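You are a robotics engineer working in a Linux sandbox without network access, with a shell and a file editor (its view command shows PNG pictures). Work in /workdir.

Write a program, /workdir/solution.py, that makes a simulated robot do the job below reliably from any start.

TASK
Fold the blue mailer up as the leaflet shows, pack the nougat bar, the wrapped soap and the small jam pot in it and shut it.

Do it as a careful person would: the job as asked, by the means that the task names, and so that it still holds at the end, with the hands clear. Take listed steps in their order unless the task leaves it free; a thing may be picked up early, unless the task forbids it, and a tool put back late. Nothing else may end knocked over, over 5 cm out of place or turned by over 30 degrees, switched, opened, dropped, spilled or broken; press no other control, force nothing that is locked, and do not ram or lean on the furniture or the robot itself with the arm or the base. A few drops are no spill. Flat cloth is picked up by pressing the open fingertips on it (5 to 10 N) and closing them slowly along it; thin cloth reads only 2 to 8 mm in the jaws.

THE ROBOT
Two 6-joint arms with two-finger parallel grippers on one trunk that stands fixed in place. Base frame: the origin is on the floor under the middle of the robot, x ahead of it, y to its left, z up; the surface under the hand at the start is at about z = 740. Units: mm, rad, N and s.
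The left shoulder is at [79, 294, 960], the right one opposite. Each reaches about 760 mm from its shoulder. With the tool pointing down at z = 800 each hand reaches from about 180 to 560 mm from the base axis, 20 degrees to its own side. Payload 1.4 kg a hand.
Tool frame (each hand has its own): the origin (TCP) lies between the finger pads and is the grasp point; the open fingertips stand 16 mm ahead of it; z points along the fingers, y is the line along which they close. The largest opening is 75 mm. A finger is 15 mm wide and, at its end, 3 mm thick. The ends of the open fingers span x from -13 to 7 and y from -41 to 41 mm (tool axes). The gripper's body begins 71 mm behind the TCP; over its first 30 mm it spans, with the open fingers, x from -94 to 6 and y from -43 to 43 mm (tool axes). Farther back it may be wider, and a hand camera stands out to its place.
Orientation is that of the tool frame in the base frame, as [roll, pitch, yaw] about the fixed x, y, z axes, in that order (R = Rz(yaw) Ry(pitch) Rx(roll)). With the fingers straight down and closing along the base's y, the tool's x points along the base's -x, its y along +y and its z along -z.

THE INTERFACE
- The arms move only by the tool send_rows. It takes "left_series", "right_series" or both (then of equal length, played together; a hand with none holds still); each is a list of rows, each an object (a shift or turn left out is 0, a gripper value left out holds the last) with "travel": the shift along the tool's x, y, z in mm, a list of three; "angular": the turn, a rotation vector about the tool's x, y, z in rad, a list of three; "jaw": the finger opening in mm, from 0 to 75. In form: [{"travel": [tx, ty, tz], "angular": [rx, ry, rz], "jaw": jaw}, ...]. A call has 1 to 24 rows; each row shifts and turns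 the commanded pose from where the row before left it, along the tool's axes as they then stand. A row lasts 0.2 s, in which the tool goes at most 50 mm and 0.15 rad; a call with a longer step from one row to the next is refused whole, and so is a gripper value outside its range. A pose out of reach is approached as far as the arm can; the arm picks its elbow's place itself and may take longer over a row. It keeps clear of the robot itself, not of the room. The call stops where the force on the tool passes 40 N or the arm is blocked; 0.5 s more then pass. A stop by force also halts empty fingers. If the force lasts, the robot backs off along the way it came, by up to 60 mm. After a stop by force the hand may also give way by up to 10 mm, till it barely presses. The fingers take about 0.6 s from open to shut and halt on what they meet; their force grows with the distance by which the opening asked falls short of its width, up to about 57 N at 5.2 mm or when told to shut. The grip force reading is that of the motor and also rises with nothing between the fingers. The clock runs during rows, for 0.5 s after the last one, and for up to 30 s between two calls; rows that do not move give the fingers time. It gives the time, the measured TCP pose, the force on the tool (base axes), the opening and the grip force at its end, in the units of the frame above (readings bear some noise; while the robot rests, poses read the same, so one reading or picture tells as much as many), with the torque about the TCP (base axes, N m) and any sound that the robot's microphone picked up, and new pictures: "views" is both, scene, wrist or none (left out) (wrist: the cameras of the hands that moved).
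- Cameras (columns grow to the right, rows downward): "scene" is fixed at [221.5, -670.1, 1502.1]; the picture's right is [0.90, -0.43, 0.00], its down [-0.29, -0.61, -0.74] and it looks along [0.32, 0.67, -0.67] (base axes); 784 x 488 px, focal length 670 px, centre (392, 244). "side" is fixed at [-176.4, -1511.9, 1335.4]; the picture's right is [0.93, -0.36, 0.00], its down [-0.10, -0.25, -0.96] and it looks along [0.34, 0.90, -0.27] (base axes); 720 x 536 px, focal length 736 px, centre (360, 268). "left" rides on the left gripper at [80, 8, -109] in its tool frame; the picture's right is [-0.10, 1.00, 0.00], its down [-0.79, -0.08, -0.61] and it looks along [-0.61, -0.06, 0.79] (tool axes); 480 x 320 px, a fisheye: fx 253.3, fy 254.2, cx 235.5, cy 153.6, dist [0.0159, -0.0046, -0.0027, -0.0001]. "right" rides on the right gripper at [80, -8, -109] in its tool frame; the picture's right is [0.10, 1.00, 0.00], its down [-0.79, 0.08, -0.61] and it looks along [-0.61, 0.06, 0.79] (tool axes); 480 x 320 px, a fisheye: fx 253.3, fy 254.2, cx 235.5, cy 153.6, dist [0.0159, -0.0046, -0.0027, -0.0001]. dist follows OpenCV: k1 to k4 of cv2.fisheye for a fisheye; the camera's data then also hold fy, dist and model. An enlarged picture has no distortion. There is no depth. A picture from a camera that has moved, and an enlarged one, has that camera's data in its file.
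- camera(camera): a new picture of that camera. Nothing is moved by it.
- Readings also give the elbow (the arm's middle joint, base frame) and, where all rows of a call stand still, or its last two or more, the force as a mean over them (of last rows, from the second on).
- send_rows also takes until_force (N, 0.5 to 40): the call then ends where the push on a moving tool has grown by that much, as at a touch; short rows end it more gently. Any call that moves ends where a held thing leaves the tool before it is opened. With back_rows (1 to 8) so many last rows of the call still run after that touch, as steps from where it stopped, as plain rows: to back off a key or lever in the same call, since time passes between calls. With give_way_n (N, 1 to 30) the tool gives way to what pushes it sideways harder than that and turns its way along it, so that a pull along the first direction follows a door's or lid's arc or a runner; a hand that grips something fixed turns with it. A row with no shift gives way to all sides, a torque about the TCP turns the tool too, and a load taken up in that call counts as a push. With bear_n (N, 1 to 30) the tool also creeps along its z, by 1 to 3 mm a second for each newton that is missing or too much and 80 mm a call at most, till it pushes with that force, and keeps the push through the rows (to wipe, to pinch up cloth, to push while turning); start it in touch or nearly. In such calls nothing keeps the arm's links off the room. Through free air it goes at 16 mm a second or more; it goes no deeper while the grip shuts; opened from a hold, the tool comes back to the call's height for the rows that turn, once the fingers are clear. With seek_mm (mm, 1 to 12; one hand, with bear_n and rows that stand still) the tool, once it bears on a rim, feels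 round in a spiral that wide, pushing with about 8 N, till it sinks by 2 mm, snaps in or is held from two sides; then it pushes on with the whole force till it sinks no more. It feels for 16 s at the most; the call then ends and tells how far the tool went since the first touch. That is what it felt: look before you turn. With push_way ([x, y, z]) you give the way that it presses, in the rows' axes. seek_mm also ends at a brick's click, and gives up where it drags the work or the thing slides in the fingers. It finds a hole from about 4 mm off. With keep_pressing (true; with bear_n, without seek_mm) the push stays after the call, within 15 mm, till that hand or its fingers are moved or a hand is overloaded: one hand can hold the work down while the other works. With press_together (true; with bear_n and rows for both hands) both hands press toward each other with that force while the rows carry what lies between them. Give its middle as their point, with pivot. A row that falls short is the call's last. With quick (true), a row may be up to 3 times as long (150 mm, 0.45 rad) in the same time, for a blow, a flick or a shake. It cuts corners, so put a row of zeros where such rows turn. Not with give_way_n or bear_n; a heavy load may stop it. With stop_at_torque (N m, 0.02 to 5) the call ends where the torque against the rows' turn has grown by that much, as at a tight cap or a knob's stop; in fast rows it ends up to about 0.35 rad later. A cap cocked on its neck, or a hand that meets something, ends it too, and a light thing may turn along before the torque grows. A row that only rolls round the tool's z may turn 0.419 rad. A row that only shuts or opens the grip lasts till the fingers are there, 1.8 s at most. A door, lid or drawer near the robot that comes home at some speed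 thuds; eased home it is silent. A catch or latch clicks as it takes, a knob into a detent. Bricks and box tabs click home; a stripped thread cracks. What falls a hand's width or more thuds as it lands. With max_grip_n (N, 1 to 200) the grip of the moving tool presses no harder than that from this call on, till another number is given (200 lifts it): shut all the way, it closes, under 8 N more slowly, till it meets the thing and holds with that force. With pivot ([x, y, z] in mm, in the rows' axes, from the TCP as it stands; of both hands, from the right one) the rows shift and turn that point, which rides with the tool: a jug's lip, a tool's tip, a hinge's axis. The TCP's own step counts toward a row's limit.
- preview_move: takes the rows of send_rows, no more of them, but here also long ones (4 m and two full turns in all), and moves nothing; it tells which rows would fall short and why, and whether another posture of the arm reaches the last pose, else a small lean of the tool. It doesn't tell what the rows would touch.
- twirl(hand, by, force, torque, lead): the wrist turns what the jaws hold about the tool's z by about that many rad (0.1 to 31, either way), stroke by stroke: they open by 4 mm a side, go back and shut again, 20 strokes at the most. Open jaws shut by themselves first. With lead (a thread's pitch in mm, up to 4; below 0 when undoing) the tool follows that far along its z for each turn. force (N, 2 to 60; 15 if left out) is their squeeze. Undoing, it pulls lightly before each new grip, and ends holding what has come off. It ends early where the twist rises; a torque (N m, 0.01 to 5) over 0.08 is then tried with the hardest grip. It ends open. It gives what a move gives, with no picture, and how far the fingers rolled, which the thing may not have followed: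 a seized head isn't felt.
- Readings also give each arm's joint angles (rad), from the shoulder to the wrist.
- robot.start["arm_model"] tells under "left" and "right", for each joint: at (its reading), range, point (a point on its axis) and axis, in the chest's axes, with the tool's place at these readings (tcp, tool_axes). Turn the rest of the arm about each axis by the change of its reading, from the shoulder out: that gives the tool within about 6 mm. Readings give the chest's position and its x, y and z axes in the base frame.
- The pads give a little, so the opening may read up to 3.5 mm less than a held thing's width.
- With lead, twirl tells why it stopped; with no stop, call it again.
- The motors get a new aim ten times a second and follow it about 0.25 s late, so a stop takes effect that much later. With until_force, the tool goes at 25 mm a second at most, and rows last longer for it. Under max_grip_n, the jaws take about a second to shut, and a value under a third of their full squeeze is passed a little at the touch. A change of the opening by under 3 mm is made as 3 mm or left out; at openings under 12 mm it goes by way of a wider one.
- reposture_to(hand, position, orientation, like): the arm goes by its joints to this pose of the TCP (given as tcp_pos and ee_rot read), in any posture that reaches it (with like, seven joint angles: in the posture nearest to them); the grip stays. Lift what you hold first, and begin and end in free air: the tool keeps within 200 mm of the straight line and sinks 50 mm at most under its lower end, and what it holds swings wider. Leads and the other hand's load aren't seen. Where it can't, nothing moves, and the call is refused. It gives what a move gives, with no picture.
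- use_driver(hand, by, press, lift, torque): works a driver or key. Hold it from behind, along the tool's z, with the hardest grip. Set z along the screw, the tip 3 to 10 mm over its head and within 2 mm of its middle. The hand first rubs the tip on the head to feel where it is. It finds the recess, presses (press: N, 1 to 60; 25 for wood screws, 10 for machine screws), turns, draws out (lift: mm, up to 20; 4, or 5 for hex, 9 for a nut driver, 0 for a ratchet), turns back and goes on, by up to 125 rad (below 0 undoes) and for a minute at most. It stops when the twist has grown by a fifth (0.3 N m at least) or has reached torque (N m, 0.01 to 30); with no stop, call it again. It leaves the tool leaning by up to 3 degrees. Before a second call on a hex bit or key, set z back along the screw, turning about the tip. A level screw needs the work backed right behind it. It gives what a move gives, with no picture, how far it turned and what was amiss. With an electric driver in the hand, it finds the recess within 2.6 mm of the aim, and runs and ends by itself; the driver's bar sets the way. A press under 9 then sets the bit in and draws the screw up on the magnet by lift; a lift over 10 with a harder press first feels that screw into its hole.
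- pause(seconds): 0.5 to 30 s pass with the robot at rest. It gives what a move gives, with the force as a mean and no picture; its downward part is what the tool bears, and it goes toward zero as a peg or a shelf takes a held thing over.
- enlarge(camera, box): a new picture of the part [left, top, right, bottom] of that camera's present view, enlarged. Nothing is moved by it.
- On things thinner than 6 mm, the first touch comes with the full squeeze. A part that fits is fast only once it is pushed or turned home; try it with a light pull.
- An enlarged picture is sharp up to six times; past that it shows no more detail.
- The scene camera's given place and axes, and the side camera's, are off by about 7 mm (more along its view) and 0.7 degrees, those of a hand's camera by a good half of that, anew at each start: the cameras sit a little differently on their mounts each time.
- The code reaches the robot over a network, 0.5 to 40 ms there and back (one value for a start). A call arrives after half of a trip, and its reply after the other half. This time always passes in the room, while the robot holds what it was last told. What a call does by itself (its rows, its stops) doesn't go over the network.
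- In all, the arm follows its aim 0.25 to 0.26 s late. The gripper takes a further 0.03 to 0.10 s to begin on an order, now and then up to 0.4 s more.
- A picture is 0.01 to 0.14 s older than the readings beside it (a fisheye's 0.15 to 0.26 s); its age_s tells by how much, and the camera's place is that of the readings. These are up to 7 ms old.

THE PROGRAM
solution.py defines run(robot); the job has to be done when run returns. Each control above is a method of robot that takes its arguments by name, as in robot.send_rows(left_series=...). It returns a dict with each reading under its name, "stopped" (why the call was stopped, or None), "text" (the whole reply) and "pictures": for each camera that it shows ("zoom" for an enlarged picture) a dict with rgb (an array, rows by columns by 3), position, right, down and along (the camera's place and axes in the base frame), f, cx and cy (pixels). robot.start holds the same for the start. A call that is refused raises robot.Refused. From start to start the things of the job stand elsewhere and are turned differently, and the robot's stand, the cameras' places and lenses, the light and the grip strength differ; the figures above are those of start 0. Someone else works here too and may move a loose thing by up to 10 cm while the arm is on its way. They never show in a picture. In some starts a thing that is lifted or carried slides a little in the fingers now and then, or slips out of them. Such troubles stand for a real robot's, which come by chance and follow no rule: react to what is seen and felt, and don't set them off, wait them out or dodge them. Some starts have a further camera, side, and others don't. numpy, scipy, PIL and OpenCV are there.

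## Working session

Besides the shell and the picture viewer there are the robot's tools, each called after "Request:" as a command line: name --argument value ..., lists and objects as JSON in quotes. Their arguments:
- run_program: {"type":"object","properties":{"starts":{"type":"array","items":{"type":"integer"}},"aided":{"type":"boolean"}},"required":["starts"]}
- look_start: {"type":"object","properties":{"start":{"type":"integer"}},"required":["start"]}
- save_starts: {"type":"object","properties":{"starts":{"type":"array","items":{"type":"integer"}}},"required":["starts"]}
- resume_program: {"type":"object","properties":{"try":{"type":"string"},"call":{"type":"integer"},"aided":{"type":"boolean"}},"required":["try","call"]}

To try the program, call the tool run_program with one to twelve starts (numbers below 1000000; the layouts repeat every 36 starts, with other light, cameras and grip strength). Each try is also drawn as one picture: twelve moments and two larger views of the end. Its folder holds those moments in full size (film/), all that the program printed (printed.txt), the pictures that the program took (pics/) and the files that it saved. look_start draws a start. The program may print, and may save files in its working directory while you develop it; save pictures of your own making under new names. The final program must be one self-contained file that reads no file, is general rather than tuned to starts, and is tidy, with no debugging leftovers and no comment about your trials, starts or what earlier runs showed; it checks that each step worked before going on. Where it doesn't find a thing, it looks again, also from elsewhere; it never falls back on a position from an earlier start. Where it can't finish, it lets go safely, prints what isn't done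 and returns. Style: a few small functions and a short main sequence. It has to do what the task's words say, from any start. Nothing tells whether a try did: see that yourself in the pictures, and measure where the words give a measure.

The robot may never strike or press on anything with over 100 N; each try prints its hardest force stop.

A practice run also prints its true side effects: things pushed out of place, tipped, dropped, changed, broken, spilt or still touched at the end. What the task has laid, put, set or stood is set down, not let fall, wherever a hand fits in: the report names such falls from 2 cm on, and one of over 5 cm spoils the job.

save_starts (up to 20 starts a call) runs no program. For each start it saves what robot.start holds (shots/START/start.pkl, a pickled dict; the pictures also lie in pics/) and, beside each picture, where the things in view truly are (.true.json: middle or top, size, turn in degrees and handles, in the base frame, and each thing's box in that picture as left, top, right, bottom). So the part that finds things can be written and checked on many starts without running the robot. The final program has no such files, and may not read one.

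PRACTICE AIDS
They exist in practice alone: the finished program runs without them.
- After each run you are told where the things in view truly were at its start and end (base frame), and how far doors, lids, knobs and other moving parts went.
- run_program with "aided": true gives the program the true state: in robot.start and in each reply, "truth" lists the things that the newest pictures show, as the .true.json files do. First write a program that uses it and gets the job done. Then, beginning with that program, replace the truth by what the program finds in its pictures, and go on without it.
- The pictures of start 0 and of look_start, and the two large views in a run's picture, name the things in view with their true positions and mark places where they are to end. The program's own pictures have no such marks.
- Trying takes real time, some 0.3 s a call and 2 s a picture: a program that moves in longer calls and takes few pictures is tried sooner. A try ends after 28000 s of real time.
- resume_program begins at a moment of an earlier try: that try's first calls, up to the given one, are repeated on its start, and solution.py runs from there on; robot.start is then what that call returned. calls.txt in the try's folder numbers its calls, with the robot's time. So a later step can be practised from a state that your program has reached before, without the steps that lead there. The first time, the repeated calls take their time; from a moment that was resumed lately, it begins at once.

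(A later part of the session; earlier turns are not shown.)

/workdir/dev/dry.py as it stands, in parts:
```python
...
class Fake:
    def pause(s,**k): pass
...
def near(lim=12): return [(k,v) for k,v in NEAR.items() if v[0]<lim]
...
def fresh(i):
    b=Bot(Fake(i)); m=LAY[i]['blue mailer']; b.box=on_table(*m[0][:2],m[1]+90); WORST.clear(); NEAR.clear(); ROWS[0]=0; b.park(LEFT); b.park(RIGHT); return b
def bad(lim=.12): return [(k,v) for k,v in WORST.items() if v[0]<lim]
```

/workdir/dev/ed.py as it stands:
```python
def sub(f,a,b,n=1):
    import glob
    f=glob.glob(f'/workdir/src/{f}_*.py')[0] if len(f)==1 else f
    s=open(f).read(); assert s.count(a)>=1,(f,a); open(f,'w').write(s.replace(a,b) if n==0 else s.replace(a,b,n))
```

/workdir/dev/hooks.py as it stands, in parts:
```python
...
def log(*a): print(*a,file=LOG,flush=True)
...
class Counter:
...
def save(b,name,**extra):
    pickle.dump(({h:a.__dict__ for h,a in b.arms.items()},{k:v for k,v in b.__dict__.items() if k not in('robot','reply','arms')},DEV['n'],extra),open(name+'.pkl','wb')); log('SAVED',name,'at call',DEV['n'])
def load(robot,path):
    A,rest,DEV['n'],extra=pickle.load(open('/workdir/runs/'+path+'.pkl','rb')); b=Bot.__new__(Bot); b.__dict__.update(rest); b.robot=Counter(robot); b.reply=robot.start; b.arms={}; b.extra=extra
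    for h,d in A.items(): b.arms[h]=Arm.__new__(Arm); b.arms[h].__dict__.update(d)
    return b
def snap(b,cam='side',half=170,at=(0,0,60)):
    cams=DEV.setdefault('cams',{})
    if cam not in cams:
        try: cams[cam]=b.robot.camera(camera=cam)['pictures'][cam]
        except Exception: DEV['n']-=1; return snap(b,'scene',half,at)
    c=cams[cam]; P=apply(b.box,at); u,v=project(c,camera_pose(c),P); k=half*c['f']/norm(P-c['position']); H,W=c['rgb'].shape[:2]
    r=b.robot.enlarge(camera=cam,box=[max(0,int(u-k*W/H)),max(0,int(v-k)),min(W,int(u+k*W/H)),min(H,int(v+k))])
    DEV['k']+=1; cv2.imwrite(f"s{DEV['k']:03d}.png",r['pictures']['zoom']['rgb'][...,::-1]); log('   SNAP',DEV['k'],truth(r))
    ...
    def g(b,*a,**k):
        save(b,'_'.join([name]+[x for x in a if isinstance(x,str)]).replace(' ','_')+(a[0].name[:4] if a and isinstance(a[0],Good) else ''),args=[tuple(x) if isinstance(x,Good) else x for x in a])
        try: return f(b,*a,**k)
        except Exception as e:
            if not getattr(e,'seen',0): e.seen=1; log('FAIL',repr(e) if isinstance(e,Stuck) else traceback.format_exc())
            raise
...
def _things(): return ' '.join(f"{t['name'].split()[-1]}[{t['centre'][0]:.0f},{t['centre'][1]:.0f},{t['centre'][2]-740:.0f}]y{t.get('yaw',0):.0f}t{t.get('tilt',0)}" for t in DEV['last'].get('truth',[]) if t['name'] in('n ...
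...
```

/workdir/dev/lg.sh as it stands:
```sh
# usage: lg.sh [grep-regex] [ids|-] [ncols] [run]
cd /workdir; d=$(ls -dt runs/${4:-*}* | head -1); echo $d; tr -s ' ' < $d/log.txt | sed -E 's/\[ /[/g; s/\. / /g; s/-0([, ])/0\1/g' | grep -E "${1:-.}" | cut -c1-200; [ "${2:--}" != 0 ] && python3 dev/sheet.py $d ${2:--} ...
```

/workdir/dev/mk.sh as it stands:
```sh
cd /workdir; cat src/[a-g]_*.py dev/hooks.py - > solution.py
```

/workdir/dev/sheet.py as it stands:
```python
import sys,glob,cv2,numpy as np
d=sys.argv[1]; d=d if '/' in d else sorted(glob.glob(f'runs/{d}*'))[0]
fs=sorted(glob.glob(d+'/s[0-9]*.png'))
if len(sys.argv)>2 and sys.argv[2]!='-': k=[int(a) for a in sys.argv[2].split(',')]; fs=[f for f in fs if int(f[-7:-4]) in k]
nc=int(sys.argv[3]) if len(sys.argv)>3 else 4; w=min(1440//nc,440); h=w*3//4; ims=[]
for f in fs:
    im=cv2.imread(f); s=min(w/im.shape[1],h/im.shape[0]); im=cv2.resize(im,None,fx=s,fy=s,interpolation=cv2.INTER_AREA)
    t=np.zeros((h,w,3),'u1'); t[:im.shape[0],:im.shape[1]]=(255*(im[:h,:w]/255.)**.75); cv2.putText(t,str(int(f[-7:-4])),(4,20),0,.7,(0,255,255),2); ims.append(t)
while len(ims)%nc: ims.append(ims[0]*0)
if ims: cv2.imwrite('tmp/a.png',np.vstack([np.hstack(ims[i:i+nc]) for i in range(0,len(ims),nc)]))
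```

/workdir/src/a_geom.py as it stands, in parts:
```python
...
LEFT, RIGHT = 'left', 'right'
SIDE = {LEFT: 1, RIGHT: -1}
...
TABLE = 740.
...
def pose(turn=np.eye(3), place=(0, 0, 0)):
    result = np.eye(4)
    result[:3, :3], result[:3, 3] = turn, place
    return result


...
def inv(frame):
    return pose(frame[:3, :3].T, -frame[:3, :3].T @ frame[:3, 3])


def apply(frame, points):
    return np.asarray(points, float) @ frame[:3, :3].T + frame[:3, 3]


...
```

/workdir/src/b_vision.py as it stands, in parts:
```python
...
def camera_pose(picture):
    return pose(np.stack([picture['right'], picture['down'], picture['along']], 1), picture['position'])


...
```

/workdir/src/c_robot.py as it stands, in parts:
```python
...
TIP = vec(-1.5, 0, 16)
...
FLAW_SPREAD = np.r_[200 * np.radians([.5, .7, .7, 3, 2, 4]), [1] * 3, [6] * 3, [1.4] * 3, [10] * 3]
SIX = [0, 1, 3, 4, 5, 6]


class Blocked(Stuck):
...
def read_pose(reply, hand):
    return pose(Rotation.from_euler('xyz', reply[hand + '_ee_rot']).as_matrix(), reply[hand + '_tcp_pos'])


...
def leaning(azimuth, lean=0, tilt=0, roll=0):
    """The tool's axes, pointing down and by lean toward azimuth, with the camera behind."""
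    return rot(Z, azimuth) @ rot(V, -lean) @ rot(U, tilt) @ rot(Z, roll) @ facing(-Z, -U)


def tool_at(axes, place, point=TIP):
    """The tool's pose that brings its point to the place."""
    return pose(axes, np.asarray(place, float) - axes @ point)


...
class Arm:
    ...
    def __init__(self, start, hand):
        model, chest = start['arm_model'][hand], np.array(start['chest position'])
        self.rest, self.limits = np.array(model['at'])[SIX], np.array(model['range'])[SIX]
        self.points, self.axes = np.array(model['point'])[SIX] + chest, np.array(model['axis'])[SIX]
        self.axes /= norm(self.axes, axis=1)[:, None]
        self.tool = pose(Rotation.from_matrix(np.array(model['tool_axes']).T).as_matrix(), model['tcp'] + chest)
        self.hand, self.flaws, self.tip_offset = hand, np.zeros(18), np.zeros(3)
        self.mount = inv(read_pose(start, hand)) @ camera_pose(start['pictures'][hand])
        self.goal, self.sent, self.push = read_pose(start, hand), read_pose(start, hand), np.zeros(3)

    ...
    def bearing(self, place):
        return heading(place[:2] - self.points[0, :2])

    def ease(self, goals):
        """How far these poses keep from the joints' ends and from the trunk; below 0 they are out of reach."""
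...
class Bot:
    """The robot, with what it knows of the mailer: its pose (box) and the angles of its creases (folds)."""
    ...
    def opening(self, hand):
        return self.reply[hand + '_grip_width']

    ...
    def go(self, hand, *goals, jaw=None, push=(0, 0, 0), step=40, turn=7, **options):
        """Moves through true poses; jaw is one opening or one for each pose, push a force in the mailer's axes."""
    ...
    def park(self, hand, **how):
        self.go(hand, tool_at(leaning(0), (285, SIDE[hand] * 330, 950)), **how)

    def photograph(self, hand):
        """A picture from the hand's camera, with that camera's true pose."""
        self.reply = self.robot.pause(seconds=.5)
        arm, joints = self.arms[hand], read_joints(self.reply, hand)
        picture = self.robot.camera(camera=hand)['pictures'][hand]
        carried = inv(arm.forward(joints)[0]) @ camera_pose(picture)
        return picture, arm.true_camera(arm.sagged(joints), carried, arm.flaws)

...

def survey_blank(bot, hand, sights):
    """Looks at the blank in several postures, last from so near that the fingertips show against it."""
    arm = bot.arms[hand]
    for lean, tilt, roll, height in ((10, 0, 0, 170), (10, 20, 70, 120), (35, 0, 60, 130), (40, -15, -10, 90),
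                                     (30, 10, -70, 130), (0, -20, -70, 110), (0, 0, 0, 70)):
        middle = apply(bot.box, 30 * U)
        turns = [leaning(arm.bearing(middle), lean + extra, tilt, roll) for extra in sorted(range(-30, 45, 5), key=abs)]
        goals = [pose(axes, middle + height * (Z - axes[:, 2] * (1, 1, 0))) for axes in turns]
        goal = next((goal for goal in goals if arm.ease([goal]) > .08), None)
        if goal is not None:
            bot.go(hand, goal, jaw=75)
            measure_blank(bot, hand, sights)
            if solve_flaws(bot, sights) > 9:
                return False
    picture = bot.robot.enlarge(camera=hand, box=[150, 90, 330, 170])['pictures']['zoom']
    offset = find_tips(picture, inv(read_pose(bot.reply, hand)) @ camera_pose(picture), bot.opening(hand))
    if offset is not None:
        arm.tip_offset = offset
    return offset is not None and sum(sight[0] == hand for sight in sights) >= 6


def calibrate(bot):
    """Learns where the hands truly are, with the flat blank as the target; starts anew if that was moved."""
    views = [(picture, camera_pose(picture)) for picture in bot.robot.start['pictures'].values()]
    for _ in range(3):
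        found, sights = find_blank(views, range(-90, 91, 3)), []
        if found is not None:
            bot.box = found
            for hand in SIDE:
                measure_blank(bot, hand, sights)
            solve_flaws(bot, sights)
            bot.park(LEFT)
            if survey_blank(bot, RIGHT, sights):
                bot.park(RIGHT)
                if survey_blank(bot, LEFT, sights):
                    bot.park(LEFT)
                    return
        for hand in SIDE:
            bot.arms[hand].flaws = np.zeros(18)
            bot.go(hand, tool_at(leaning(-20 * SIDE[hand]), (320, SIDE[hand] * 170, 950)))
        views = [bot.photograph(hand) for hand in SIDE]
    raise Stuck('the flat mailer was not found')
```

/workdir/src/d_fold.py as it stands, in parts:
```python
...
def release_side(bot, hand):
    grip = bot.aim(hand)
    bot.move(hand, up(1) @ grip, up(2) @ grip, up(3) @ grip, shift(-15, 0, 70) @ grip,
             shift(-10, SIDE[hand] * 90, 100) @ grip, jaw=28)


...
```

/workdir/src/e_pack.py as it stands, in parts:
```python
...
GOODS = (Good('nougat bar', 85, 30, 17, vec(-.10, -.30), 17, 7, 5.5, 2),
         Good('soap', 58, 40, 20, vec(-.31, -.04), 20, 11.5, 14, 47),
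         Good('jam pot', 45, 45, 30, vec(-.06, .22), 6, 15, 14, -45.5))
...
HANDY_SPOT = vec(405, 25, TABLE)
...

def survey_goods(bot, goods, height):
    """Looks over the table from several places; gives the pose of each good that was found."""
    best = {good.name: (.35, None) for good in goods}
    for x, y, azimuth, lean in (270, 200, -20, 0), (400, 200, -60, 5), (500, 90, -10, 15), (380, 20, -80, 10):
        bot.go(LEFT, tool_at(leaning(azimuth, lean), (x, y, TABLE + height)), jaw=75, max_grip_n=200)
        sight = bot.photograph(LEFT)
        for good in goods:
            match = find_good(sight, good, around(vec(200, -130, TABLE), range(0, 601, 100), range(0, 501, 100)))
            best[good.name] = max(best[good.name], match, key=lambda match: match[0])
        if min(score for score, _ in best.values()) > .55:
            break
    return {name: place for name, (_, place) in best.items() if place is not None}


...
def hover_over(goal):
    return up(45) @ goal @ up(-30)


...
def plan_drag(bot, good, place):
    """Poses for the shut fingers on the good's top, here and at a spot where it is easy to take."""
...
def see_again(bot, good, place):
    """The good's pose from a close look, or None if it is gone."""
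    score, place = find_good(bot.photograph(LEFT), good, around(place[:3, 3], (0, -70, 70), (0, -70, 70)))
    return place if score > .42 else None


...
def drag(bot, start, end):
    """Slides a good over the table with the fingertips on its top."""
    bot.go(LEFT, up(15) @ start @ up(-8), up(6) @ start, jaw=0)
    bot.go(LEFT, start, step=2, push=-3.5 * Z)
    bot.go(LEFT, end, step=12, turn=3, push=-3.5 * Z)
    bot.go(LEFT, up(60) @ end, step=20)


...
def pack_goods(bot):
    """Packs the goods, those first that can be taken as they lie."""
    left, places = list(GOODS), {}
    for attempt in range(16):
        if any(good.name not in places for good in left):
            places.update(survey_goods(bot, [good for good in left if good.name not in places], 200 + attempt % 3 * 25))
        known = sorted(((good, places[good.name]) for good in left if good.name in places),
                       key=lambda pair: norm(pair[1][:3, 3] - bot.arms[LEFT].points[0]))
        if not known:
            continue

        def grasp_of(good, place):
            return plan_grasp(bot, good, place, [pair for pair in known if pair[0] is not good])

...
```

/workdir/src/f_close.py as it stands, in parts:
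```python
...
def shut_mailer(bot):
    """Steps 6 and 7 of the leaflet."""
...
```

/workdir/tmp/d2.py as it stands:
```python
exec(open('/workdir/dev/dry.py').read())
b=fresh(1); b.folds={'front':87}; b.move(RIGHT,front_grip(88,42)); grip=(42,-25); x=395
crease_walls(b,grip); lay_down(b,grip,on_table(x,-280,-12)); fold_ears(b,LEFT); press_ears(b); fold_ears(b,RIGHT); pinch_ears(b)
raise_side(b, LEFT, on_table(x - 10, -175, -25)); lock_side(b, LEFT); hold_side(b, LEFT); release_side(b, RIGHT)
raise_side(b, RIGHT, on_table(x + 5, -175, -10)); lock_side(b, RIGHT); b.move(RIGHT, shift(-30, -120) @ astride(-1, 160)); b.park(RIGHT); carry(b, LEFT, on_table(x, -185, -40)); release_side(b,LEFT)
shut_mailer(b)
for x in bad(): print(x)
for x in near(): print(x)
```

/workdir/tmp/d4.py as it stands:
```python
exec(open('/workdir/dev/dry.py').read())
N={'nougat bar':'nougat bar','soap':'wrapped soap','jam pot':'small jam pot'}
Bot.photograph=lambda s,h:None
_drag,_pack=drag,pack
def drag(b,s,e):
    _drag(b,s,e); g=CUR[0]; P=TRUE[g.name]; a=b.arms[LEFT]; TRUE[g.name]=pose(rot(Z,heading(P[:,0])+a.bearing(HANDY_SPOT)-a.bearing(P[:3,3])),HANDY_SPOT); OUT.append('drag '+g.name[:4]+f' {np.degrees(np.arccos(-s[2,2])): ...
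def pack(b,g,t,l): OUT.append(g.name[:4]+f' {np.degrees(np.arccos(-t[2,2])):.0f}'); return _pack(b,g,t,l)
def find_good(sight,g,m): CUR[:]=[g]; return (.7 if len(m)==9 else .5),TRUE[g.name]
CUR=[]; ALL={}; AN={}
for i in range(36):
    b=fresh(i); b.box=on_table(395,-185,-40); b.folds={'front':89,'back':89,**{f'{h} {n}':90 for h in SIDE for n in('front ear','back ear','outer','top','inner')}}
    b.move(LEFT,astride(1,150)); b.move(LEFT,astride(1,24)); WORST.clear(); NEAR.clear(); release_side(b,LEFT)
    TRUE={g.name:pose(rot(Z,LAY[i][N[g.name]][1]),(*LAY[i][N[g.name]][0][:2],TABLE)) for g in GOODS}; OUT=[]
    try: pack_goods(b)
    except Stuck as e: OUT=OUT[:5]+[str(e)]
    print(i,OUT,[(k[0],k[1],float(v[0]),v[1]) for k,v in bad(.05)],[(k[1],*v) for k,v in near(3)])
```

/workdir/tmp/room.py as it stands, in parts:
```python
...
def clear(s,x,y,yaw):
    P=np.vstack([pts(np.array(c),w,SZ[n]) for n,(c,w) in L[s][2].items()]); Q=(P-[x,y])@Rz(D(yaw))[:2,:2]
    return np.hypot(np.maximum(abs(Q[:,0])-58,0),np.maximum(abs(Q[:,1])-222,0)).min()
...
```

```bash
cd /workdir; python3 - <<'E'
exec(open('dev/ed.py').read())
sub('c','''        self.points, self.axes = np.array(model['point'])''','''        self.limits[2, 0] = STRAIGHT_ELBOW
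        self.points, self.axes = np.array(model['point'])''')
sub('c','''SIX = [0, 1, 3, 4, 5, 6]
''','''SIX = [0, 1, 3, 4, 5, 6]
STRAIGHT_ELBOW = .42
''')
sub('e','def survey_goods(bot, goods, height):','def survey_goods(bot, goods, turn):')
sub('e','tool_at(leaning(azimuth, lean), (x, y, TABLE + height))','tool_at(leaning(azimuth + turn, lean), (x, y, TABLE + 200))')
sub('e','(500, 90, -10, 15)','(490, 90, -10, 15)')
sub('e','200 + attempt % 3 * 25))','attempt % 3 * 12))')
E
python3 tmp/d4.py | grep -E "drag|\(" ; python3 tmp/d2.py
```

```text
6 ['jam  32', 'soap 32', 'drag noug 38', 'noug 32'] [] []
8 ['noug 32', 'jam  37', 'drag soap 46', 'soap 32'] [] []
9 ['jam  32', 'noug 32', 'drag soap 10', 'soap 32'] [] []
10 ['jam  32', 'soap 32', 'drag noug 54', 'noug 32'] [] []
11 ['noug 32', 'jam  32', 'drag soap 46', 'soap 32'] [] []
12 ['jam  32', 'soap 32', 'drag noug 46', 'noug 32'] [] []
17 ['jam  32', 'noug 32', 'drag soap 50', 'soap 32'] [] []
23 ['jam  32', 'drag noug 25', 'noug 32', 'drag soap 25', 'soap 32'] [] []
24 ['jam  32', 'drag soap 25', 'soap 32', 'drag noug 50', 'noug 32'] [] []
26 ['soap 32', 'jam  32', 'drag noug 46', 'noug 32'] [] []
28 ['jam  32', 'noug 32', 'drag soap 46', 'soap 32'] [] []
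29 ['soap 32', 'jam  32', 'drag noug 46', 'noug 32'] [] []
33 ['jam  32', 'noug 32', 'drag soap 38', 'soap 32'] [] []
34 ['jam  32', 'drag noug 25', 'noug 32', 'drag soap 38', 'soap 32'] [] []
35 ['soap 32', 'jam  32', 'drag noug 50', 'noug 32'] [] []
(('park', 186, 'l'), (np.float64(0.08), 'q4'))
(('lay_down', 169, 'r'), (np.float64(0.06), 'q3'))
(('lay_down', 170, 'r'), (np.float64(0.11), 'q3'))
(('fold_ears', 212, 'r'), (np.float64(0.1), 'q6'))
(('release_side', 367, 'r'), (np.float64(0.06), 'body'))
(('squeeze_wing', 15, 'r'), (np.float64(0.09), 'q4'))
(('crease_walls', 141, 'l'), (0, 'left inner'))
(('shut', 20, 'l'), (0, 'left inner'))
(('crease_walls', 148, 'l'), (0, 'left inner'))
(('crease_walls', 149, 'l'), (0, 'left inner'))
(('crease_walls', 150, 'l'), (0, 'left inner'))
(('crease_walls', 152, 'l'), (0, 'left inner'))
(('crease_walls', 153, 'l'), (0, 'left inner'))
(('fold_ears', 222, 'l'), (11, 'left inner'))
(('fold_ears', 223, 'l'), (0, 'left wing'))
(('fold_ears', 224, 'l'), (5, 'left front ear'))
(('press_ears', 236, 'l'), (11, 'left inner'))
(('press_ears', 237, 'l'), (0, 'left inner'))
(('press_ears', 238, 'l'), (0, 'left outer'))
(('fold_ears', 219, 'r'), (9, 'tuck'))
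(('fold_ears', 223, 'r'), (0, 'front'))
(('fold_ears', 224, 'r'), (3, 'right wing'))
(('pinch_ears', 259, 'l'), (0, 'left outer'))
(('pinch_ears', 268, 'r'), (7, 'right front ear'))
(('pinch_ears', 269, 'r'), (4, 'right front ear'))
(('raise_side', 304, 'r'), (11, 'lid'))
(('raise_side', 306, 'l'), (10, 'tuck'))
(('raise_side', 307, 'l'), (11, 'tuck'))
(('raise_side', 308, 'r'), (0, 'front'))
(('raise_side', 311, 'l'), (11, 'left wing'))
(('lock_side', 341, 'l'), (8, 'front'))
(('lock_side', 343, 'l'), (4, 'front'))
(('lock_side', 344, 'l'), (7, 'front'))
(('sink_till_click', 318, 'l'), (9, 'left top'))
(('press_tabs', 330, 'l'), (11, 'left top'))
(('release_side', 367, 'r'), (3, 'right front ear'))
(('raise_side', 308, 'l'), (8, 'front'))
(('lock_side', 341, 'r'), (10, 'front'))
(('lock_side', 343, 'r'), (6, 'front'))
(('lock_side', 344, 'r'), (9, 'front'))
(('sink_till_click', 318, 'r'), (9, 'right top'))
(('press_tabs', 330, 'r'), (11, 'right top'))
(('carry', 374, 'l'), (0, 'left wing'))
(('carry', 376, 'l'), (9, 'front'))
(('carry', 374, 'r'), (9, 'lid'))
(('squeeze_wing', 18, 'l'), (0, 'left wing'))
(('squeeze_wing', 18, 'r'), (0, 'right wing'))
(('shut', 20, 'r'), (0, 'tuck'))
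(('leave_wing', 26, 'r'), (0, 'tuck'))
(('fold_tuck', 50, 'r'), (3, 'tuck'))
(('fold_tuck', 53, 'r'), (0, 'tuck'))
(('lower_lid', 60, 'r'), (0, 'tuck'))
```

```bash
cd /workdir; sh dev/mk.sh <<'E'
def run(robot):
    if robot.start['clock']>50:
        b=load(robot,'057_start1/tray')
        try:
            release_side(b,LEFT)
            pack_goods(b)
            snap(b,'scene',150); log(_things())
            shut_mailer(b)
        except Exception: log(traceback.format_exc())
        snap(b,'scene',150); snap(b)
    else:
        global HANDY_SPOT
        b=Bot(Counter(robot)); calibrate(b); save(b,'cal')
        try:
            P=survey_goods(b,GOODS,0)
            for g,d in((GOODS[0],(-90,60,0)),(GOODS[1],(-40,80,0)),(GOODS[2],(-70,60,0))):
                p=P[g.name]; b.go(LEFT,hover_over(plan_drag(b,g,p)[0]),jaw=75); p=see_again(b,g,p); HANDY_SPOT=p[:3,3]+d
                drag(b,*plan_drag(b,g,p)); b.photograph(LEFT); log(g.name,_things())
        except Exception: log(traceback.format_exc())
E
```

```text
(no output)
```

Request:
resume_program --try "057_start1" --call 183 --aided true

```text
start 1: the program ran to its end; ended at 433 s after 87 calls; force stops 0; side effects: none; picture: runs/060_start1/film.png
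truly, at the start (base frame, mm): blue mailer middle [357.0, -116.0, 741.0], turned -90.0 degrees; nougat bar middle [606.0, 113.0, 748.0], turned 103.0 degrees; blue mailer inside top [361.0, -116.0, 743.0], turned -90.0 degrees; wrapped soap middle [484.0, 109.0, 750.0], turned -23.0 degrees; small jam pot middle [332.0, 160.0, 755.0], turned -97.0 degrees; blue mailer front wall middle [270.0, -116.0, 741.0], turned to 0.0 degrees (shut 90.0, open 0.0); blue mailer right front ear middle [271.0, -231.0, 741.0], turned to -0.0 degrees (shut 90.0, open 0.0); blue mailer right outer wall middle [356.0, -240.0, 741.0], turned to -0.0 degrees (shut 90.0, open 0.0); blue mailer left front ear middle [272.0, -1.0, 741.0], turned to -0.0 degrees (shut 90.0, open 0.0); blue mailer back wall middle [444.0, -117.0, 741.0], turned to -0.0 degrees (shut 90.0, open 0.0); blue mailer left outer wall middle [358.0, 8.0, 741.0], turned to -0.0 degrees (shut 90.0, open 0.0); blue mailer right wall top middle [356.0, -274.0, 741.0], turned to 0.0 degrees (shut 90.0, open 0.0); blue mailer right back ear middle [442.0, -232.0, 741.0], turned to 0.0 degrees (shut 90.0, open 0.0); blue mailer left wall top middle [358.0, 42.0, 741.0], turned to 0.0 degrees (shut 90.0, open 0.0); blue mailer right inner wall middle [356.0, -307.0, 741.0], turned to 0.0 degrees (shut 90.0, open 0.0); blue mailer left back ear middle [443.0, -2.0, 741.0], turned to 0.0 degrees (shut 90.0, open 0.0)
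truly, at the end (base frame, mm): blue mailer middle [388.0, -87.0, 741.0], turned -90.0 degrees; blue mailer lid middle [388.0, -87.0, 802.0], turned to 89.7 degrees (shut 90.0, open 0.0); blue mailer right wall top middle [388.0, -177.0, 803.0], turned to 82.4 degrees (shut 90.0, open 0.0); blue mailer tuck flap middle [334.0, -87.0, 774.0], turned to 89.9 degrees (shut 90.0, open 0.0); blue mailer front wall middle [331.0, -87.0, 772.0], turned to 89.1 degrees (shut 90.0, open 0.0); blue mailer left wall top middle [387.0, 3.0, 803.0], turned to 80.6 degrees (shut 90.0, open 0.0); blue mailer right lid wing middle [388.0, -168.0, 779.0], turned to 92.6 degrees (shut 90.0, open 0.0); blue mailer right inner wall middle [388.0, -173.0, 773.0], turned to 96.9 degrees (shut 90.0, open 0.0); blue mailer right outer wall middle [388.0, -180.0, 772.0], turned to 89.6 degrees (shut 90.0, open 0.0); blue mailer left outer wall middle [387.0, 7.0, 772.0], turned to 89.6 degrees (shut 90.0, open 0.0); blue mailer left lid wing middle [387.0, -10.0, 780.0], turned to 103.3 degrees (shut 90.0, open 0.0); blue mailer left inner wall middle [387.0, 0.0, 774.0], turned to 98.6 degrees (shut 90.0, open 0.0); blue mailer back wall middle [443.0, -86.0, 772.0], turned to 91.3 degrees (shut 90.0, open 0.0); mailer leaflet middle [799.0, -138.0, 873.0], turned -86.0 degrees
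truly, parts that move: blue mailer front wall turns from 90 (shut) to 0 (open) degrees: 0 at the start, 0 to 89.5 on the way, 89.1 at the end; blue mailer right front ear turns from 90 (shut) to 0 (open) degrees: -0 at the start, -0 to 89.7 on the way, 89.5 at the end; blue mailer right outer wall turns from 90 (shut) to 0 (open) degrees: -0 at the start, -0 to 90.2 on the way, 89.6 at the end; blue mailer left front ear turns from 90 (shut) to 0 (open) degrees: -0 at the start, -0 to 89.5 on the way, 89.5 at the end; blue mailer back wall turns from 90 (shut) to 0 (open) degrees: -0 at the start, -0 to 91.3 on the way, 91.3 at the end; blue mailer left outer wall turns from 90 (shut) to 0 (open) degrees: -0 at the start, -0 to 89.9 on the way, 89.6 at the end; blue mailer right wall top turns from 90 (shut) to 0 (open) degrees: 0 at the start, 0 to 82.6 on the way, 82.4 at the end; blue mailer right back ear turns from 90 (shut) to 0 (open) degrees: 0 at the start, 0 to 0 on the way, 0 at the end
```

Request:
run_program --starts '[10]' --aided true

```text
start 10: the program crashed; ended at 195 s after 163 calls; force stops 0; side effects: none; picture: runs/061_start10/film.png
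truly, at the start (base frame, mm): blue mailer middle [474.0, -308.0, 741.0], turned -117.0 degrees; nougat bar middle [711.0, -30.0, 748.0], turned 100.0 degrees; blue mailer inside top [478.0, -310.0, 743.0], turned -117.0 degrees; wrapped soap middle [497.0, 14.0, 750.0], turned 66.0 degrees; small jam pot middle [417.0, -14.0, 755.0], turned -51.0 degrees; blue mailer right front ear middle [346.0, -373.0, 741.0], turned to -0.0 degrees (shut 90.0, open 0.0); blue mailer front wall middle [397.0, -269.0, 741.0], turned to 0.0 degrees (shut 90.0, open 0.0); blue mailer right outer wall middle [418.0, -419.0, 741.0], turned to -0.0 degrees (shut 90.0, open 0.0); blue mailer right wall top middle [403.0, -449.0, 741.0], turned to 0.0 degrees (shut 90.0, open 0.0); blue mailer right inner wall middle [388.0, -479.0, 741.0], turned to 0.0 degrees (shut 90.0, open 0.0); blue mailer left front ear middle [449.0, -167.0, 741.0], turned to -0.0 degrees (shut 90.0, open 0.0); blue mailer right back ear middle [499.0, -450.0, 741.0], turned to 0.0 degrees (shut 90.0, open 0.0); blue mailer left outer wall middle [530.0, -198.0, 741.0], turned to -0.0 degrees (shut 90.0, open 0.0); blue mailer back wall middle [552.0, -348.0, 741.0], turned to -0.0 degrees (shut 90.0, open 0.0); blue mailer left wall top middle [545.0, -168.0, 741.0], turned to 0.0 degrees (shut 90.0, open 0.0); blue mailer left back ear middle [602.0, -244.0, 741.0], turned to 0.0 degrees (shut 90.0, open 0.0)
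truly, at the end (base frame, mm): blue mailer middle [474.0, -308.0, 741.0], turned -117.0 degrees; nougat bar middle [711.0, -30.0, 748.0], turned 100.0 degrees; blue mailer inside top [478.0, -310.0, 743.0], turned -117.0 degrees; wrapped soap middle [497.0, 14.0, 750.0], turned 66.0 degrees; small jam pot middle [417.0, -14.0, 755.0], turned -51.0 degrees; blue mailer left front ear middle [449.0, -167.0, 741.0], turned to -0.0 degrees (shut 90.0, open 0.0); blue mailer front wall middle [397.0, -269.0, 741.0], turned to 0.0 degrees (shut 90.0, open 0.0); blue mailer right front ear middle [346.0, -373.0, 741.0], turned to -0.0 degrees (shut 90.0, open 0.0); blue mailer left outer wall middle [530.0, -198.0, 741.0], turned to -0.0 degrees (shut 90.0, open 0.0); blue mailer left wall top middle [545.0, -168.0, 741.0], turned to 0.0 degrees (shut 90.0, open 0.0); blue mailer left inner wall middle [560.0, -138.0, 741.0], turned to 0.0 degrees (shut 90.0, open 0.0); blue mailer right outer wall middle [418.0, -419.0, 741.0], turned to -0.0 degrees (shut 90.0, open 0.0); blue mailer left back ear middle [602.0, -244.0, 741.0], turned to 0.0 degrees (shut 90.0, open 0.0); blue mailer back wall middle [552.0, -348.0, 741.0], turned to -0.0 degrees (shut 90.0, open 0.0); blue mailer right wall top middle [403.0, -449.0, 741.0], turned to 0.0 degrees (shut 90.0, open 0.0); blue mailer right inner wall middle [388.0, -479.0, 741.0], turned to 0.0 degrees (shut 90.0, open 0.0)
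truly, parts that move: blue mailer right front ear turns from 90 (shut) to 0 (open) degrees: -0 at the start, -0 to -0 on the way, -0 at the end; blue mailer front wall turns from 90 (shut) to 0 (open) degrees: 0 at the start, 0 to 0 on the way, 0 at the end; blue mailer right outer wall turns from 90 (shut) to 0 (open) degrees: -0 at the start, -0 to -0 on the way, -0 at the end; blue mailer right wall top turns from 90 (shut) to 0 (open) degrees: 0 at the start, 0 to 0 on the way, 0 at the end; blue mailer right inner wall turns from 90 (shut) to 0 (open) degrees: 0 at the start, 0 to 0 on the way, 0 at the end; blue mailer left front ear turns from 90 (shut) to 0 (open) degrees: -0 at the start, -0 to -0 on the way, -0 at the end; blue mailer right back ear turns from 90 (shut) to 0 (open) degrees: 0 at the start, 0 to 0 on the way, 0 at the end; blue mailer left outer wall turns from 90 (shut) to 0 (open) degrees: -0 at the start, -0 to -0 on the way, -0 at the end
Traceback (most recent call last):
  File "solution.py", line 1413, in run
    b=Bot(Counter(robot)); calibrate(b); save(b,'cal')
                           ~~~~~~~~~^^^
  File "solution.py", line 648, in calibrate
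    raise Stuck('the flat mailer was not found')
<run_path>.Stuck: the flat mailer was not found
```

```bash
cd /workdir; sh dev/lg.sh 'LOOK|TEXT|FAIL|squeeze|tuck|lower|bar\[.*pot.*$^|^bar' - 4 060 | grep -v GOOD; cp tmp/a.png tmp/b.png; sh dev/lg.sh . 0 4 061 | head -50
```

```text
runs/060_start1
 LOOK 1 l pack n=181/297 d [0 0 -3 -2 -2 0.] box 392,-185,-41.0 l=1.0(0.1) | 391,-188,0] y-41 t0
 LOOK 2 l pack n=176/294 d [0 0 9 -3 -4 0.] box 387,-186,-38.3 l=1.5(0.1) | 385,-190,0] y-38 t0
 LOOK 3 l pack n=185/303 d [0 0 -3 -1 3 -0.] box 388,-183,-39.3 l=1.6(0.1) | 386,-187,0] y-39 t0
bar[388,-186,11]y140t0 soap[419,-155,13]y-43t0 pot[355,-221,18]y-114t0
 LOOK 5 r shut_mailer n=193/301 d [0 0 2 2 -4 0.] box 387,-187,-38.7 l=2.1(0.1) | 386,-187,0] y-39 t0
243 l 390 squeeze_wing to 74,190,146 e -2,2,0 F -7,-2,2 w 29.3 | riw=98 rwt=82 lwt=81 liw=99 [386,-86,0] y-1 t0
 LOOK 6 l squeeze_wing n=53/108 d [0 -1 -1 -1 -6 -1.] box 386,-86,-0.2 l=2.1(0.1) | 386,-86,0] y-1 t0
246 l 393 squeeze_wing to 93,150,96 e -2,1,1 F 3,0,0 w 29.3 | riw=98 rwt=82 lwt=81 liw=99 [386,-86,0] y-1 t0
247 l 396 squeeze_wing to 57,48,96 e -5,2,-1 F -5,3,2 w 30.7 | llw=150 riw=98 rwt=83 lwt=81 liw=99 [385,-85,0] y0 t0
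248 l 398 squeeze_wing to 57,48,96 e -2,2,-1 F 1,0,1 w 7.4 | llw=172 riw=98 rwt=83 lwt=81 liw=99 [386,-85,0] y0 t0
251 r 405 squeeze_wing to 73,-190,156 e -1,0,0 F -6,4,0 w 30.7 | llw=172 lwt=81 liw=99 rwt=82 [386,-86,0] y0 t0
 LOOK 7 r squeeze_wing n=121/200 d [1 0 4 2 2 1.] box 388,-84,0.8 l=2.3(0.5) | 386,-86,0] y0 t0
254 r 408 squeeze_wing to 94,-150,106 e -1,0,1 F -1,1,1 w 30.7 | llw=172 lwt=81 liw=99 rwt=82 [386,-86,0] y0 t0
255 r 411 squeeze_wing to 57,-48,106 e -3,-8,-3 F 0,-6,1 w 8.2 | rlw=170 llw=172 lwt=81 rwt=82 liw=99 riw=97 [387,-86,1] y1 t0
256 r 412 squeeze_wing to 57,-48,106 e -3,-7,-4 F -3,-8,1 w 5.8 | rlw=172 llw=172 lwt=81 rwt=82 liw=99 riw=97 [387,-86,1] y1 t0
SAVED fold_tuck at call 257
258 r 417 fold_tuck to 94,-20,214 e 0,1,1 F -6,-6,-3 w 45.6 | llw=172 lwt=81 liw=99 rlw=93 rwt=82 [387,-86,0] y1 t0
259 r 419 fold_tuck to 52,-20,211 e -3,0,-3 F 8,2,5 w 45.1 | llw=172 tf=30 lwt=81 liw=99 rlw=93 rwt=82 [385,-86,0] y0 t0
260 r 420 fold_tuck to 40,-20,191 e -6,0,-4 F 1,-1,4 w 45.1 | llw=172 tf=68 lwt=81 liw=99 rlw=93 rwt=82 [385,-86,0] y0 t0
261 r 421 fold_tuck to 45,-20,167 e -8,-1,-5 F -5,-2,2 w 45.6 | llw=172 tf=102 lwt=81 liw=99 rlw=93 rwt=82 [385,-86,0] y0 t0
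262 r 422 fold_tuck to 42,-20,157 e -4,-1,-1 F 4,2,7 w 30.7 | llw=172 tf=117 lwt=81 rlw=93 liw=99 rwt=82 [386,-87,0] y0 t0
SAVED lower_lid at call 263
264 r 427 lower_lid to -6,-20,112 e -5,-1,-1 F 3,3,7 w 43.2 | tf=116 l=41 rlw=93 rwt=82 llw=108 riw=97 lwt=81 liw=99 [386,-87,0] y0 t0
265 r 429 lower_lid to -22,-20,81 e -5,-1,-4 F 3,3,1 w 43.0 | tf=114 l=69 rlw=93 rwt=82 riw=97 llw=103 lwt=81 liw=99 [387,-87,0] y0 t0
266 r 431 lower_lid to -43,-20,59 e 4,0,-2 F -1,-2,4 w 70.3 | rlw=93 rwt=82 riw=97 llw=103 lwt=81 [388,-87,0] y0 t0
267 r 433 lower_lid to -43,-20,149 e 0,-1,-1 F -1,0,-2 w 70.3 | rwt=82 lwt=81 rlw=93 riw=97 llw=103 liw=99 [388,-87,0] y0 t0
runs/061_start10
 cal 2 1.9
5 l 4 calibrate to -468,478,209 e 0,1,0 F 4,2,1 w 75.0 | [474,-308,0] y-27 t0
6 r 5 survey_blank to 7,-10,155 e -2,-1,2 F -2,0,0 w 75.0 | [474,-308,0] y-27 t0
 cal 3 2.0
9 r 10 survey_blank to 29,-38,106 e 0,0,1 F -7,-1,0 w 75.0 | [474,-308,0] y-27 t0
 cal 4 2.0
12 r 12 survey_blank to -30,-25,117 e 0,1,0 F 4,2,0 w 75.0 | [474,-308,0] y-27 t0
 cal 5 2.0
15 r 16 survey_blank to -19,-1,79 e 0,0,0 F -3,-2,0 w 75.0 | [474,-308,0] y-27 t0
 cal 6 2.0
18 r 20 survey_blank to -12,-42,116 e 0,-1,0 F -3,-1,0 w 75.0 | [474,-308,0] y-27 t0
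 cal 7 2.0
21 r 24 survey_blank to 18,28,95 e 0,1,3 F 5,3,1 w 75.0 | [474,-308,0] y-27 t0
 cal 8 2.0
24 r 28 survey_blank to 31,1,54 e 1,1,1 F -1,-1,1 w 75.0 | [474,-308,0] y-27 t0
 cal 9 5.4
28 r 32 calibrate to -179,-115,209 e 1,1,-4 F -1,0,-2 w 75.0 | [474,-308,0] y-27 t0
29 l 36 survey_blank to -66,49,160 e -2,0,3 F -4,3,0 w 75.0 | [474,-308,0] y-27 t0
 cal 10 5.4
 TEXT 32 left hand out of reach, approached as far as the arm can: row 11 (row 11: the arm would meet the other arm; short by 3.0 mm and 0.052 rad)
 TEXT 33 left hand out of reach, approached as far as the arm can: row 1 (row 1: the arm would meet the other arm; short by 4.0 mm and 0.052 rad)
 TEXT 34 left hand out of reach, approached as far as the arm can: row 1 (row 1: the arm would meet the other arm; short by 4.0 mm and 0.052 rad)
34 l 42 survey_blank to -52,3,111 e -1,2,3 F -1,0,1 w 75.0 | [474,-308,0] y-27 t0
 cal 11 5.4
37 l 45 survey_blank to -47,41,120 e 1,0,-2 F -9,4,0 w 75.0 | [474,-308,0] y-27 t0
 cal 12 5.4
40 l 49 survey_blank to -16,45,84 e 0,-1,-1 F -11,4,1 w 75.0 | [474,-308,0] y-27 t0
 cal 13 5.4
 TEXT 43 left hand out of reach, approached as far as the arm can: row 8 (row 8: the arm would meet the other arm; short by 5.0 mm and 0.07 rad)
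 TEXT 44 left hand out of reach, approached as far as the arm can: row 1 (row 1: the arm would meet the other arm; short by 7.0 mm and 0.105 rad)
 TEXT 45 left hand out of reach, approached as far as the arm can: row 1 (row 1: the arm would meet the other arm; short by 7.0 mm and 0.105 rad)
45 l 55 survey_blank to -56,20,120 e 10,5,-11 F -1,1,0 w 75.0 | [474,-308,0] y-27 t0
 cal 14 5.4
49 l 61 calibrate to -371,355,209 e 1,2,0 F 0,-1,-2 w 75.0 | [474,-308,0] y-27 t0
50 r 62 calibrate to -217,51,209 e -1,1,-1 F -3,-5,-2 w 75.0 | [474,-308,0] y-27 t0
 cal 2 0.2
59 l 69 calibrate to -472,485,209 e 1,3,0 F 1,1,1 w 75.0 | [474,-308,0] y-27 t0
60 r 71 survey_blank to 7,-10,155 e -2,-1,0 F -8,-3,-1 w 75.0 | [474,-308,0] y-27 t0
 cal 3 0.9
63 r 75 survey_blank to 28,-38,106 e 0,0,1 F -3,1,-1 w 75.0 | [474,-308,0] y-27 t0
 cal 4 1.9
66 r 78 survey_blank to -30,-24,117 e 1,1,0 F 4,2,-1 w 75.0 | [474,-308,0] y-27 t0
 cal 5 1.9
69 r 82 survey_blank to -19,0,79 e -1,1,0 F -1,0,2 w 75.0 | [474,-308,0] y-27 t0
 cal 6 2.0
72 r 86 survey_blank to -13,-42,116 e 0,0,0 F 4,0,0 w 75.0 | [474,-308,0] y-27 t0
 cal 7 2.1
75 r 89 survey_blank to 18,28,95 e -3,-1,-2 F 5,4,0 w 75.0 | [474,-308,0] y-27 t0
 cal 8 2.0
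```

View /workdir/tmp/b.png

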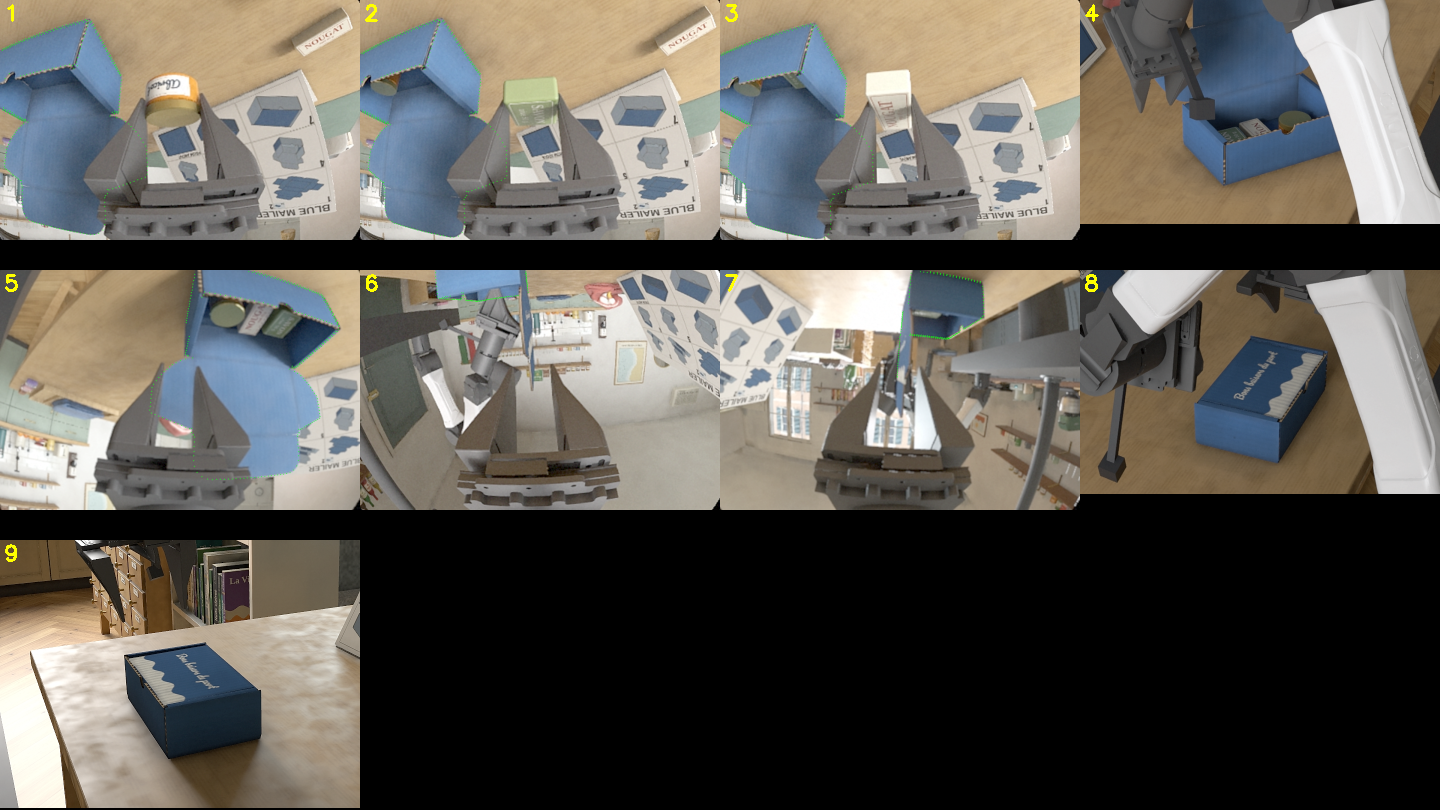

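```bash
cd /workdir; python3 - <<'E'
exec(open('dev/ed.py').read())
s=open('src/c_robot.py').read()
a=s.index('def survey_blank('); b=s.index('def calibrate(')
s=s[:a]+'''def first_in_reach(arm, goals):
    return next((goal for goal in goals if arm.ease([goal]) > .08), None)


def measure_tips(bot, hand):
    """Brings the fingertips so near the blank that they show against it, and finds their true places."""
    arm, behind = bot.arms[hand], apply(bot.box, (0, 30 * SIDE[hand], 0))
    ray = TIP - arm.mount[:3, 3]
    for height in 50, 40, 60:
        turns = [leaning(arm.bearing(behind), lean) for lean in range(0, 45, 5)]
        goal = first_in_reach(arm, [tool_at(axes, behind + axes @ ray * height / (axes[2] @ ray)) for axes in turns])
        if goal is not None:
            bot.go(hand, goal, jaw=75)
            bot.reply = bot.robot.pause(seconds=.5)
            picture = bot.robot.enlarge(camera=hand, box=[150, 90, 330, 170])['pictures']['zoom']
            offset = find_tips(picture, inv(read_pose(bot.reply, hand)) @ camera_pose(picture), bot.opening(hand))
            if offset is not None:
                arm.tip_offset = offset
                return True
    return False


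def survey_blank(bot, hand, sights):
    """Looks at the blank in several postures; tells whether the sights agree."""
    arm = bot.arms[hand]
    middle = apply(bot.box, (20, np.clip(150 * SIDE[hand] - bot.box[1, 3], -60, 60), 0))
    for lean, tilt, roll, height in ((10, 0, 0, 170), (10, 20, 70, 120), (35, 0, 60, 130), (40, -15, -10, 90),
                                     (30, 10, -70, 130), (0, -20, -70, 110), (0, 0, 0, 80)):
        turns = [leaning(arm.bearing(middle), lean + extra, tilt, roll) for extra in sorted(range(-30, 50, 5), key=abs)]
        goal = first_in_reach(arm, [pose(axes, middle + height * (Z - axes[:, 2] * (1, 1, 0))) for axes in turns])
        if goal is not None:
            bot.go(hand, goal, jaw=75)
            measure_blank(bot, hand, sights)
            if solve_flaws(bot, sights) > 9:
                return False
    return sum(sight[0] == hand for sight in sights) >= 5 and measure_tips(bot, hand)


'''+s[b:]
s=s.replace("self.go(hand, tool_at(leaning(0), (285, SIDE[hand] * 330, 950)), **how)","self.go(hand, tool_at(leaning(20 * SIDE[hand], 10), (290, SIDE[hand] * 400, 950)), **how)")
open('src/c_robot.py','w').write(s)
E
cat > tmp/d6.py <<'E'
exec(open('/workdir/dev/dry.py').read())
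N=[]
def measure_blank(b,h,s): s.append((h,)); N.append(round(np.degrees(np.arccos(-b.arms[h].goal[2,2]))))
solve_flaws=lambda *a:0
def enlarge(s,**k): return {'pictures':{'zoom':s.start['pictures']['left']}}
Fake.enlarge=enlarge; Fake.pause=lambda s,**k:s.start
find_tips=lambda *a:np.zeros(3)
for i in range(36):
    b=fresh(i); out=[]
    for h in RIGHT,LEFT:
        N.clear(); ok=survey_blank(b,h,[]); out.append((ok,len(N),round(np.degrees(np.arccos(-b.arms[h].goal[2,2]))))); b.park(h)
    print(i,out,[(k[0][:9],k[2],float(v[0]),v[1]) for k,v in bad(0)],near(15))
E
python3 tmp/d6.py; sh dev/lg.sh 'cal ' 0 4 061 | tr '\n' ' '
```

```text
0 [(True, 7, 0), (True, 7, 0)] [] []
1 [(True, 7, 0), (True, 7, 0)] [] []
2 [(True, 7, 0), (True, 7, 0)] [] []
3 [(True, 7, 0), (True, 6, 10)] [] []
4 [(True, 7, 0), (True, 7, 30)] [] []
5 [(True, 7, 0), (True, 7, 10)] [] []
6 [(True, 7, 0), (True, 7, 10)] [] []
7 [(True, 7, 0), (True, 7, 25)] [] []
8 [(True, 7, 0), (True, 7, 15)] [] []
9 [(True, 6, 0), (True, 7, 0)] [('survey_bl', 'r', -0.02, 'body')] []
10 [(True, 7, 0), (True, 6, 35)] [] []
11 [(True, 7, 0), (True, 7, 15)] [] []
12 [(True, 7, 0), (True, 7, 5)] [] []
13 [(True, 7, 0), (True, 7, 15)] [] []
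14 [(True, 7, 0), (True, 7, 0)] [] []
15 [(True, 7, 0), (True, 7, 10)] [] []
16 [(True, 7, 0), (True, 7, 5)] [] []
17 [(True, 7, 0), (True, 7, 30)] [] []
18 [(True, 7, 0), (True, 7, 5)] [] []
19 [(True, 7, 0), (True, 7, 25)] [] []
20 [(True, 7, 0), (True, 7, 15)] [] []
21 [(True, 7, 0), (True, 7, 15)] [] []
22 [(True, 7, 0), (True, 7, 5)] [] []
23 [(True, 7, 0), (True, 7, 5)] [] []
24 [(True, 7, 0), (True, 7, 30)] [] []
25 [(True, 7, 0), (True, 7, 0)] [] []
26 [(True, 7, 0), (True, 7, 5)] [] []
27 [(True, 7, 0), (True, 7, 10)] [] []
28 [(True, 7, 0), (True, 7, 15)] [] []
29 [(True, 7, 0), (True, 7, 25)] [] []
30 [(True, 7, 0), (True, 7, 10)] [] []
31 [(True, 7, 0), (True, 7, 15)] [] []
32 [(True, 7, 0), (True, 7, 5)] [] []
33 [(True, 7, 0), (True, 7, 15)] [] []
34 [(True, 7, 0), (True, 6, 20)] [] []
35 [(True, 7, 0), (True, 7, 15)] [] []
runs/061_start10  cal 2 1.9  cal 3 2.0  cal 4 2.0  cal 5 2.0  cal 6 2.0  cal 7 2.0  cal 8 2.0  cal 9 5.4  cal 10 5.4  cal 11 5.4  cal 12 5.4  cal 13 5.4  cal 14 5.4  cal 2 0.2  cal 3 0.9  cal 4 1.9  cal 5 1.9  cal 6 2.0  cal 7 2.1  cal 8 2.0  cal 9 5.1  cal 10 5.1  cal 11 5.1  cal 12 5.1  cal 13 5.1  cal 14 5.1  cal 2 0.2  cal 3 0.9  cal 4 1.6  cal 5 1.6  cal 6 2.0  cal 7 2.1  cal 8 2.1  cal 9 5.0  cal 10 5.1  cal 11 5.1  cal 12 5.1  cal 13 5.1  cal 14 5.1 
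```

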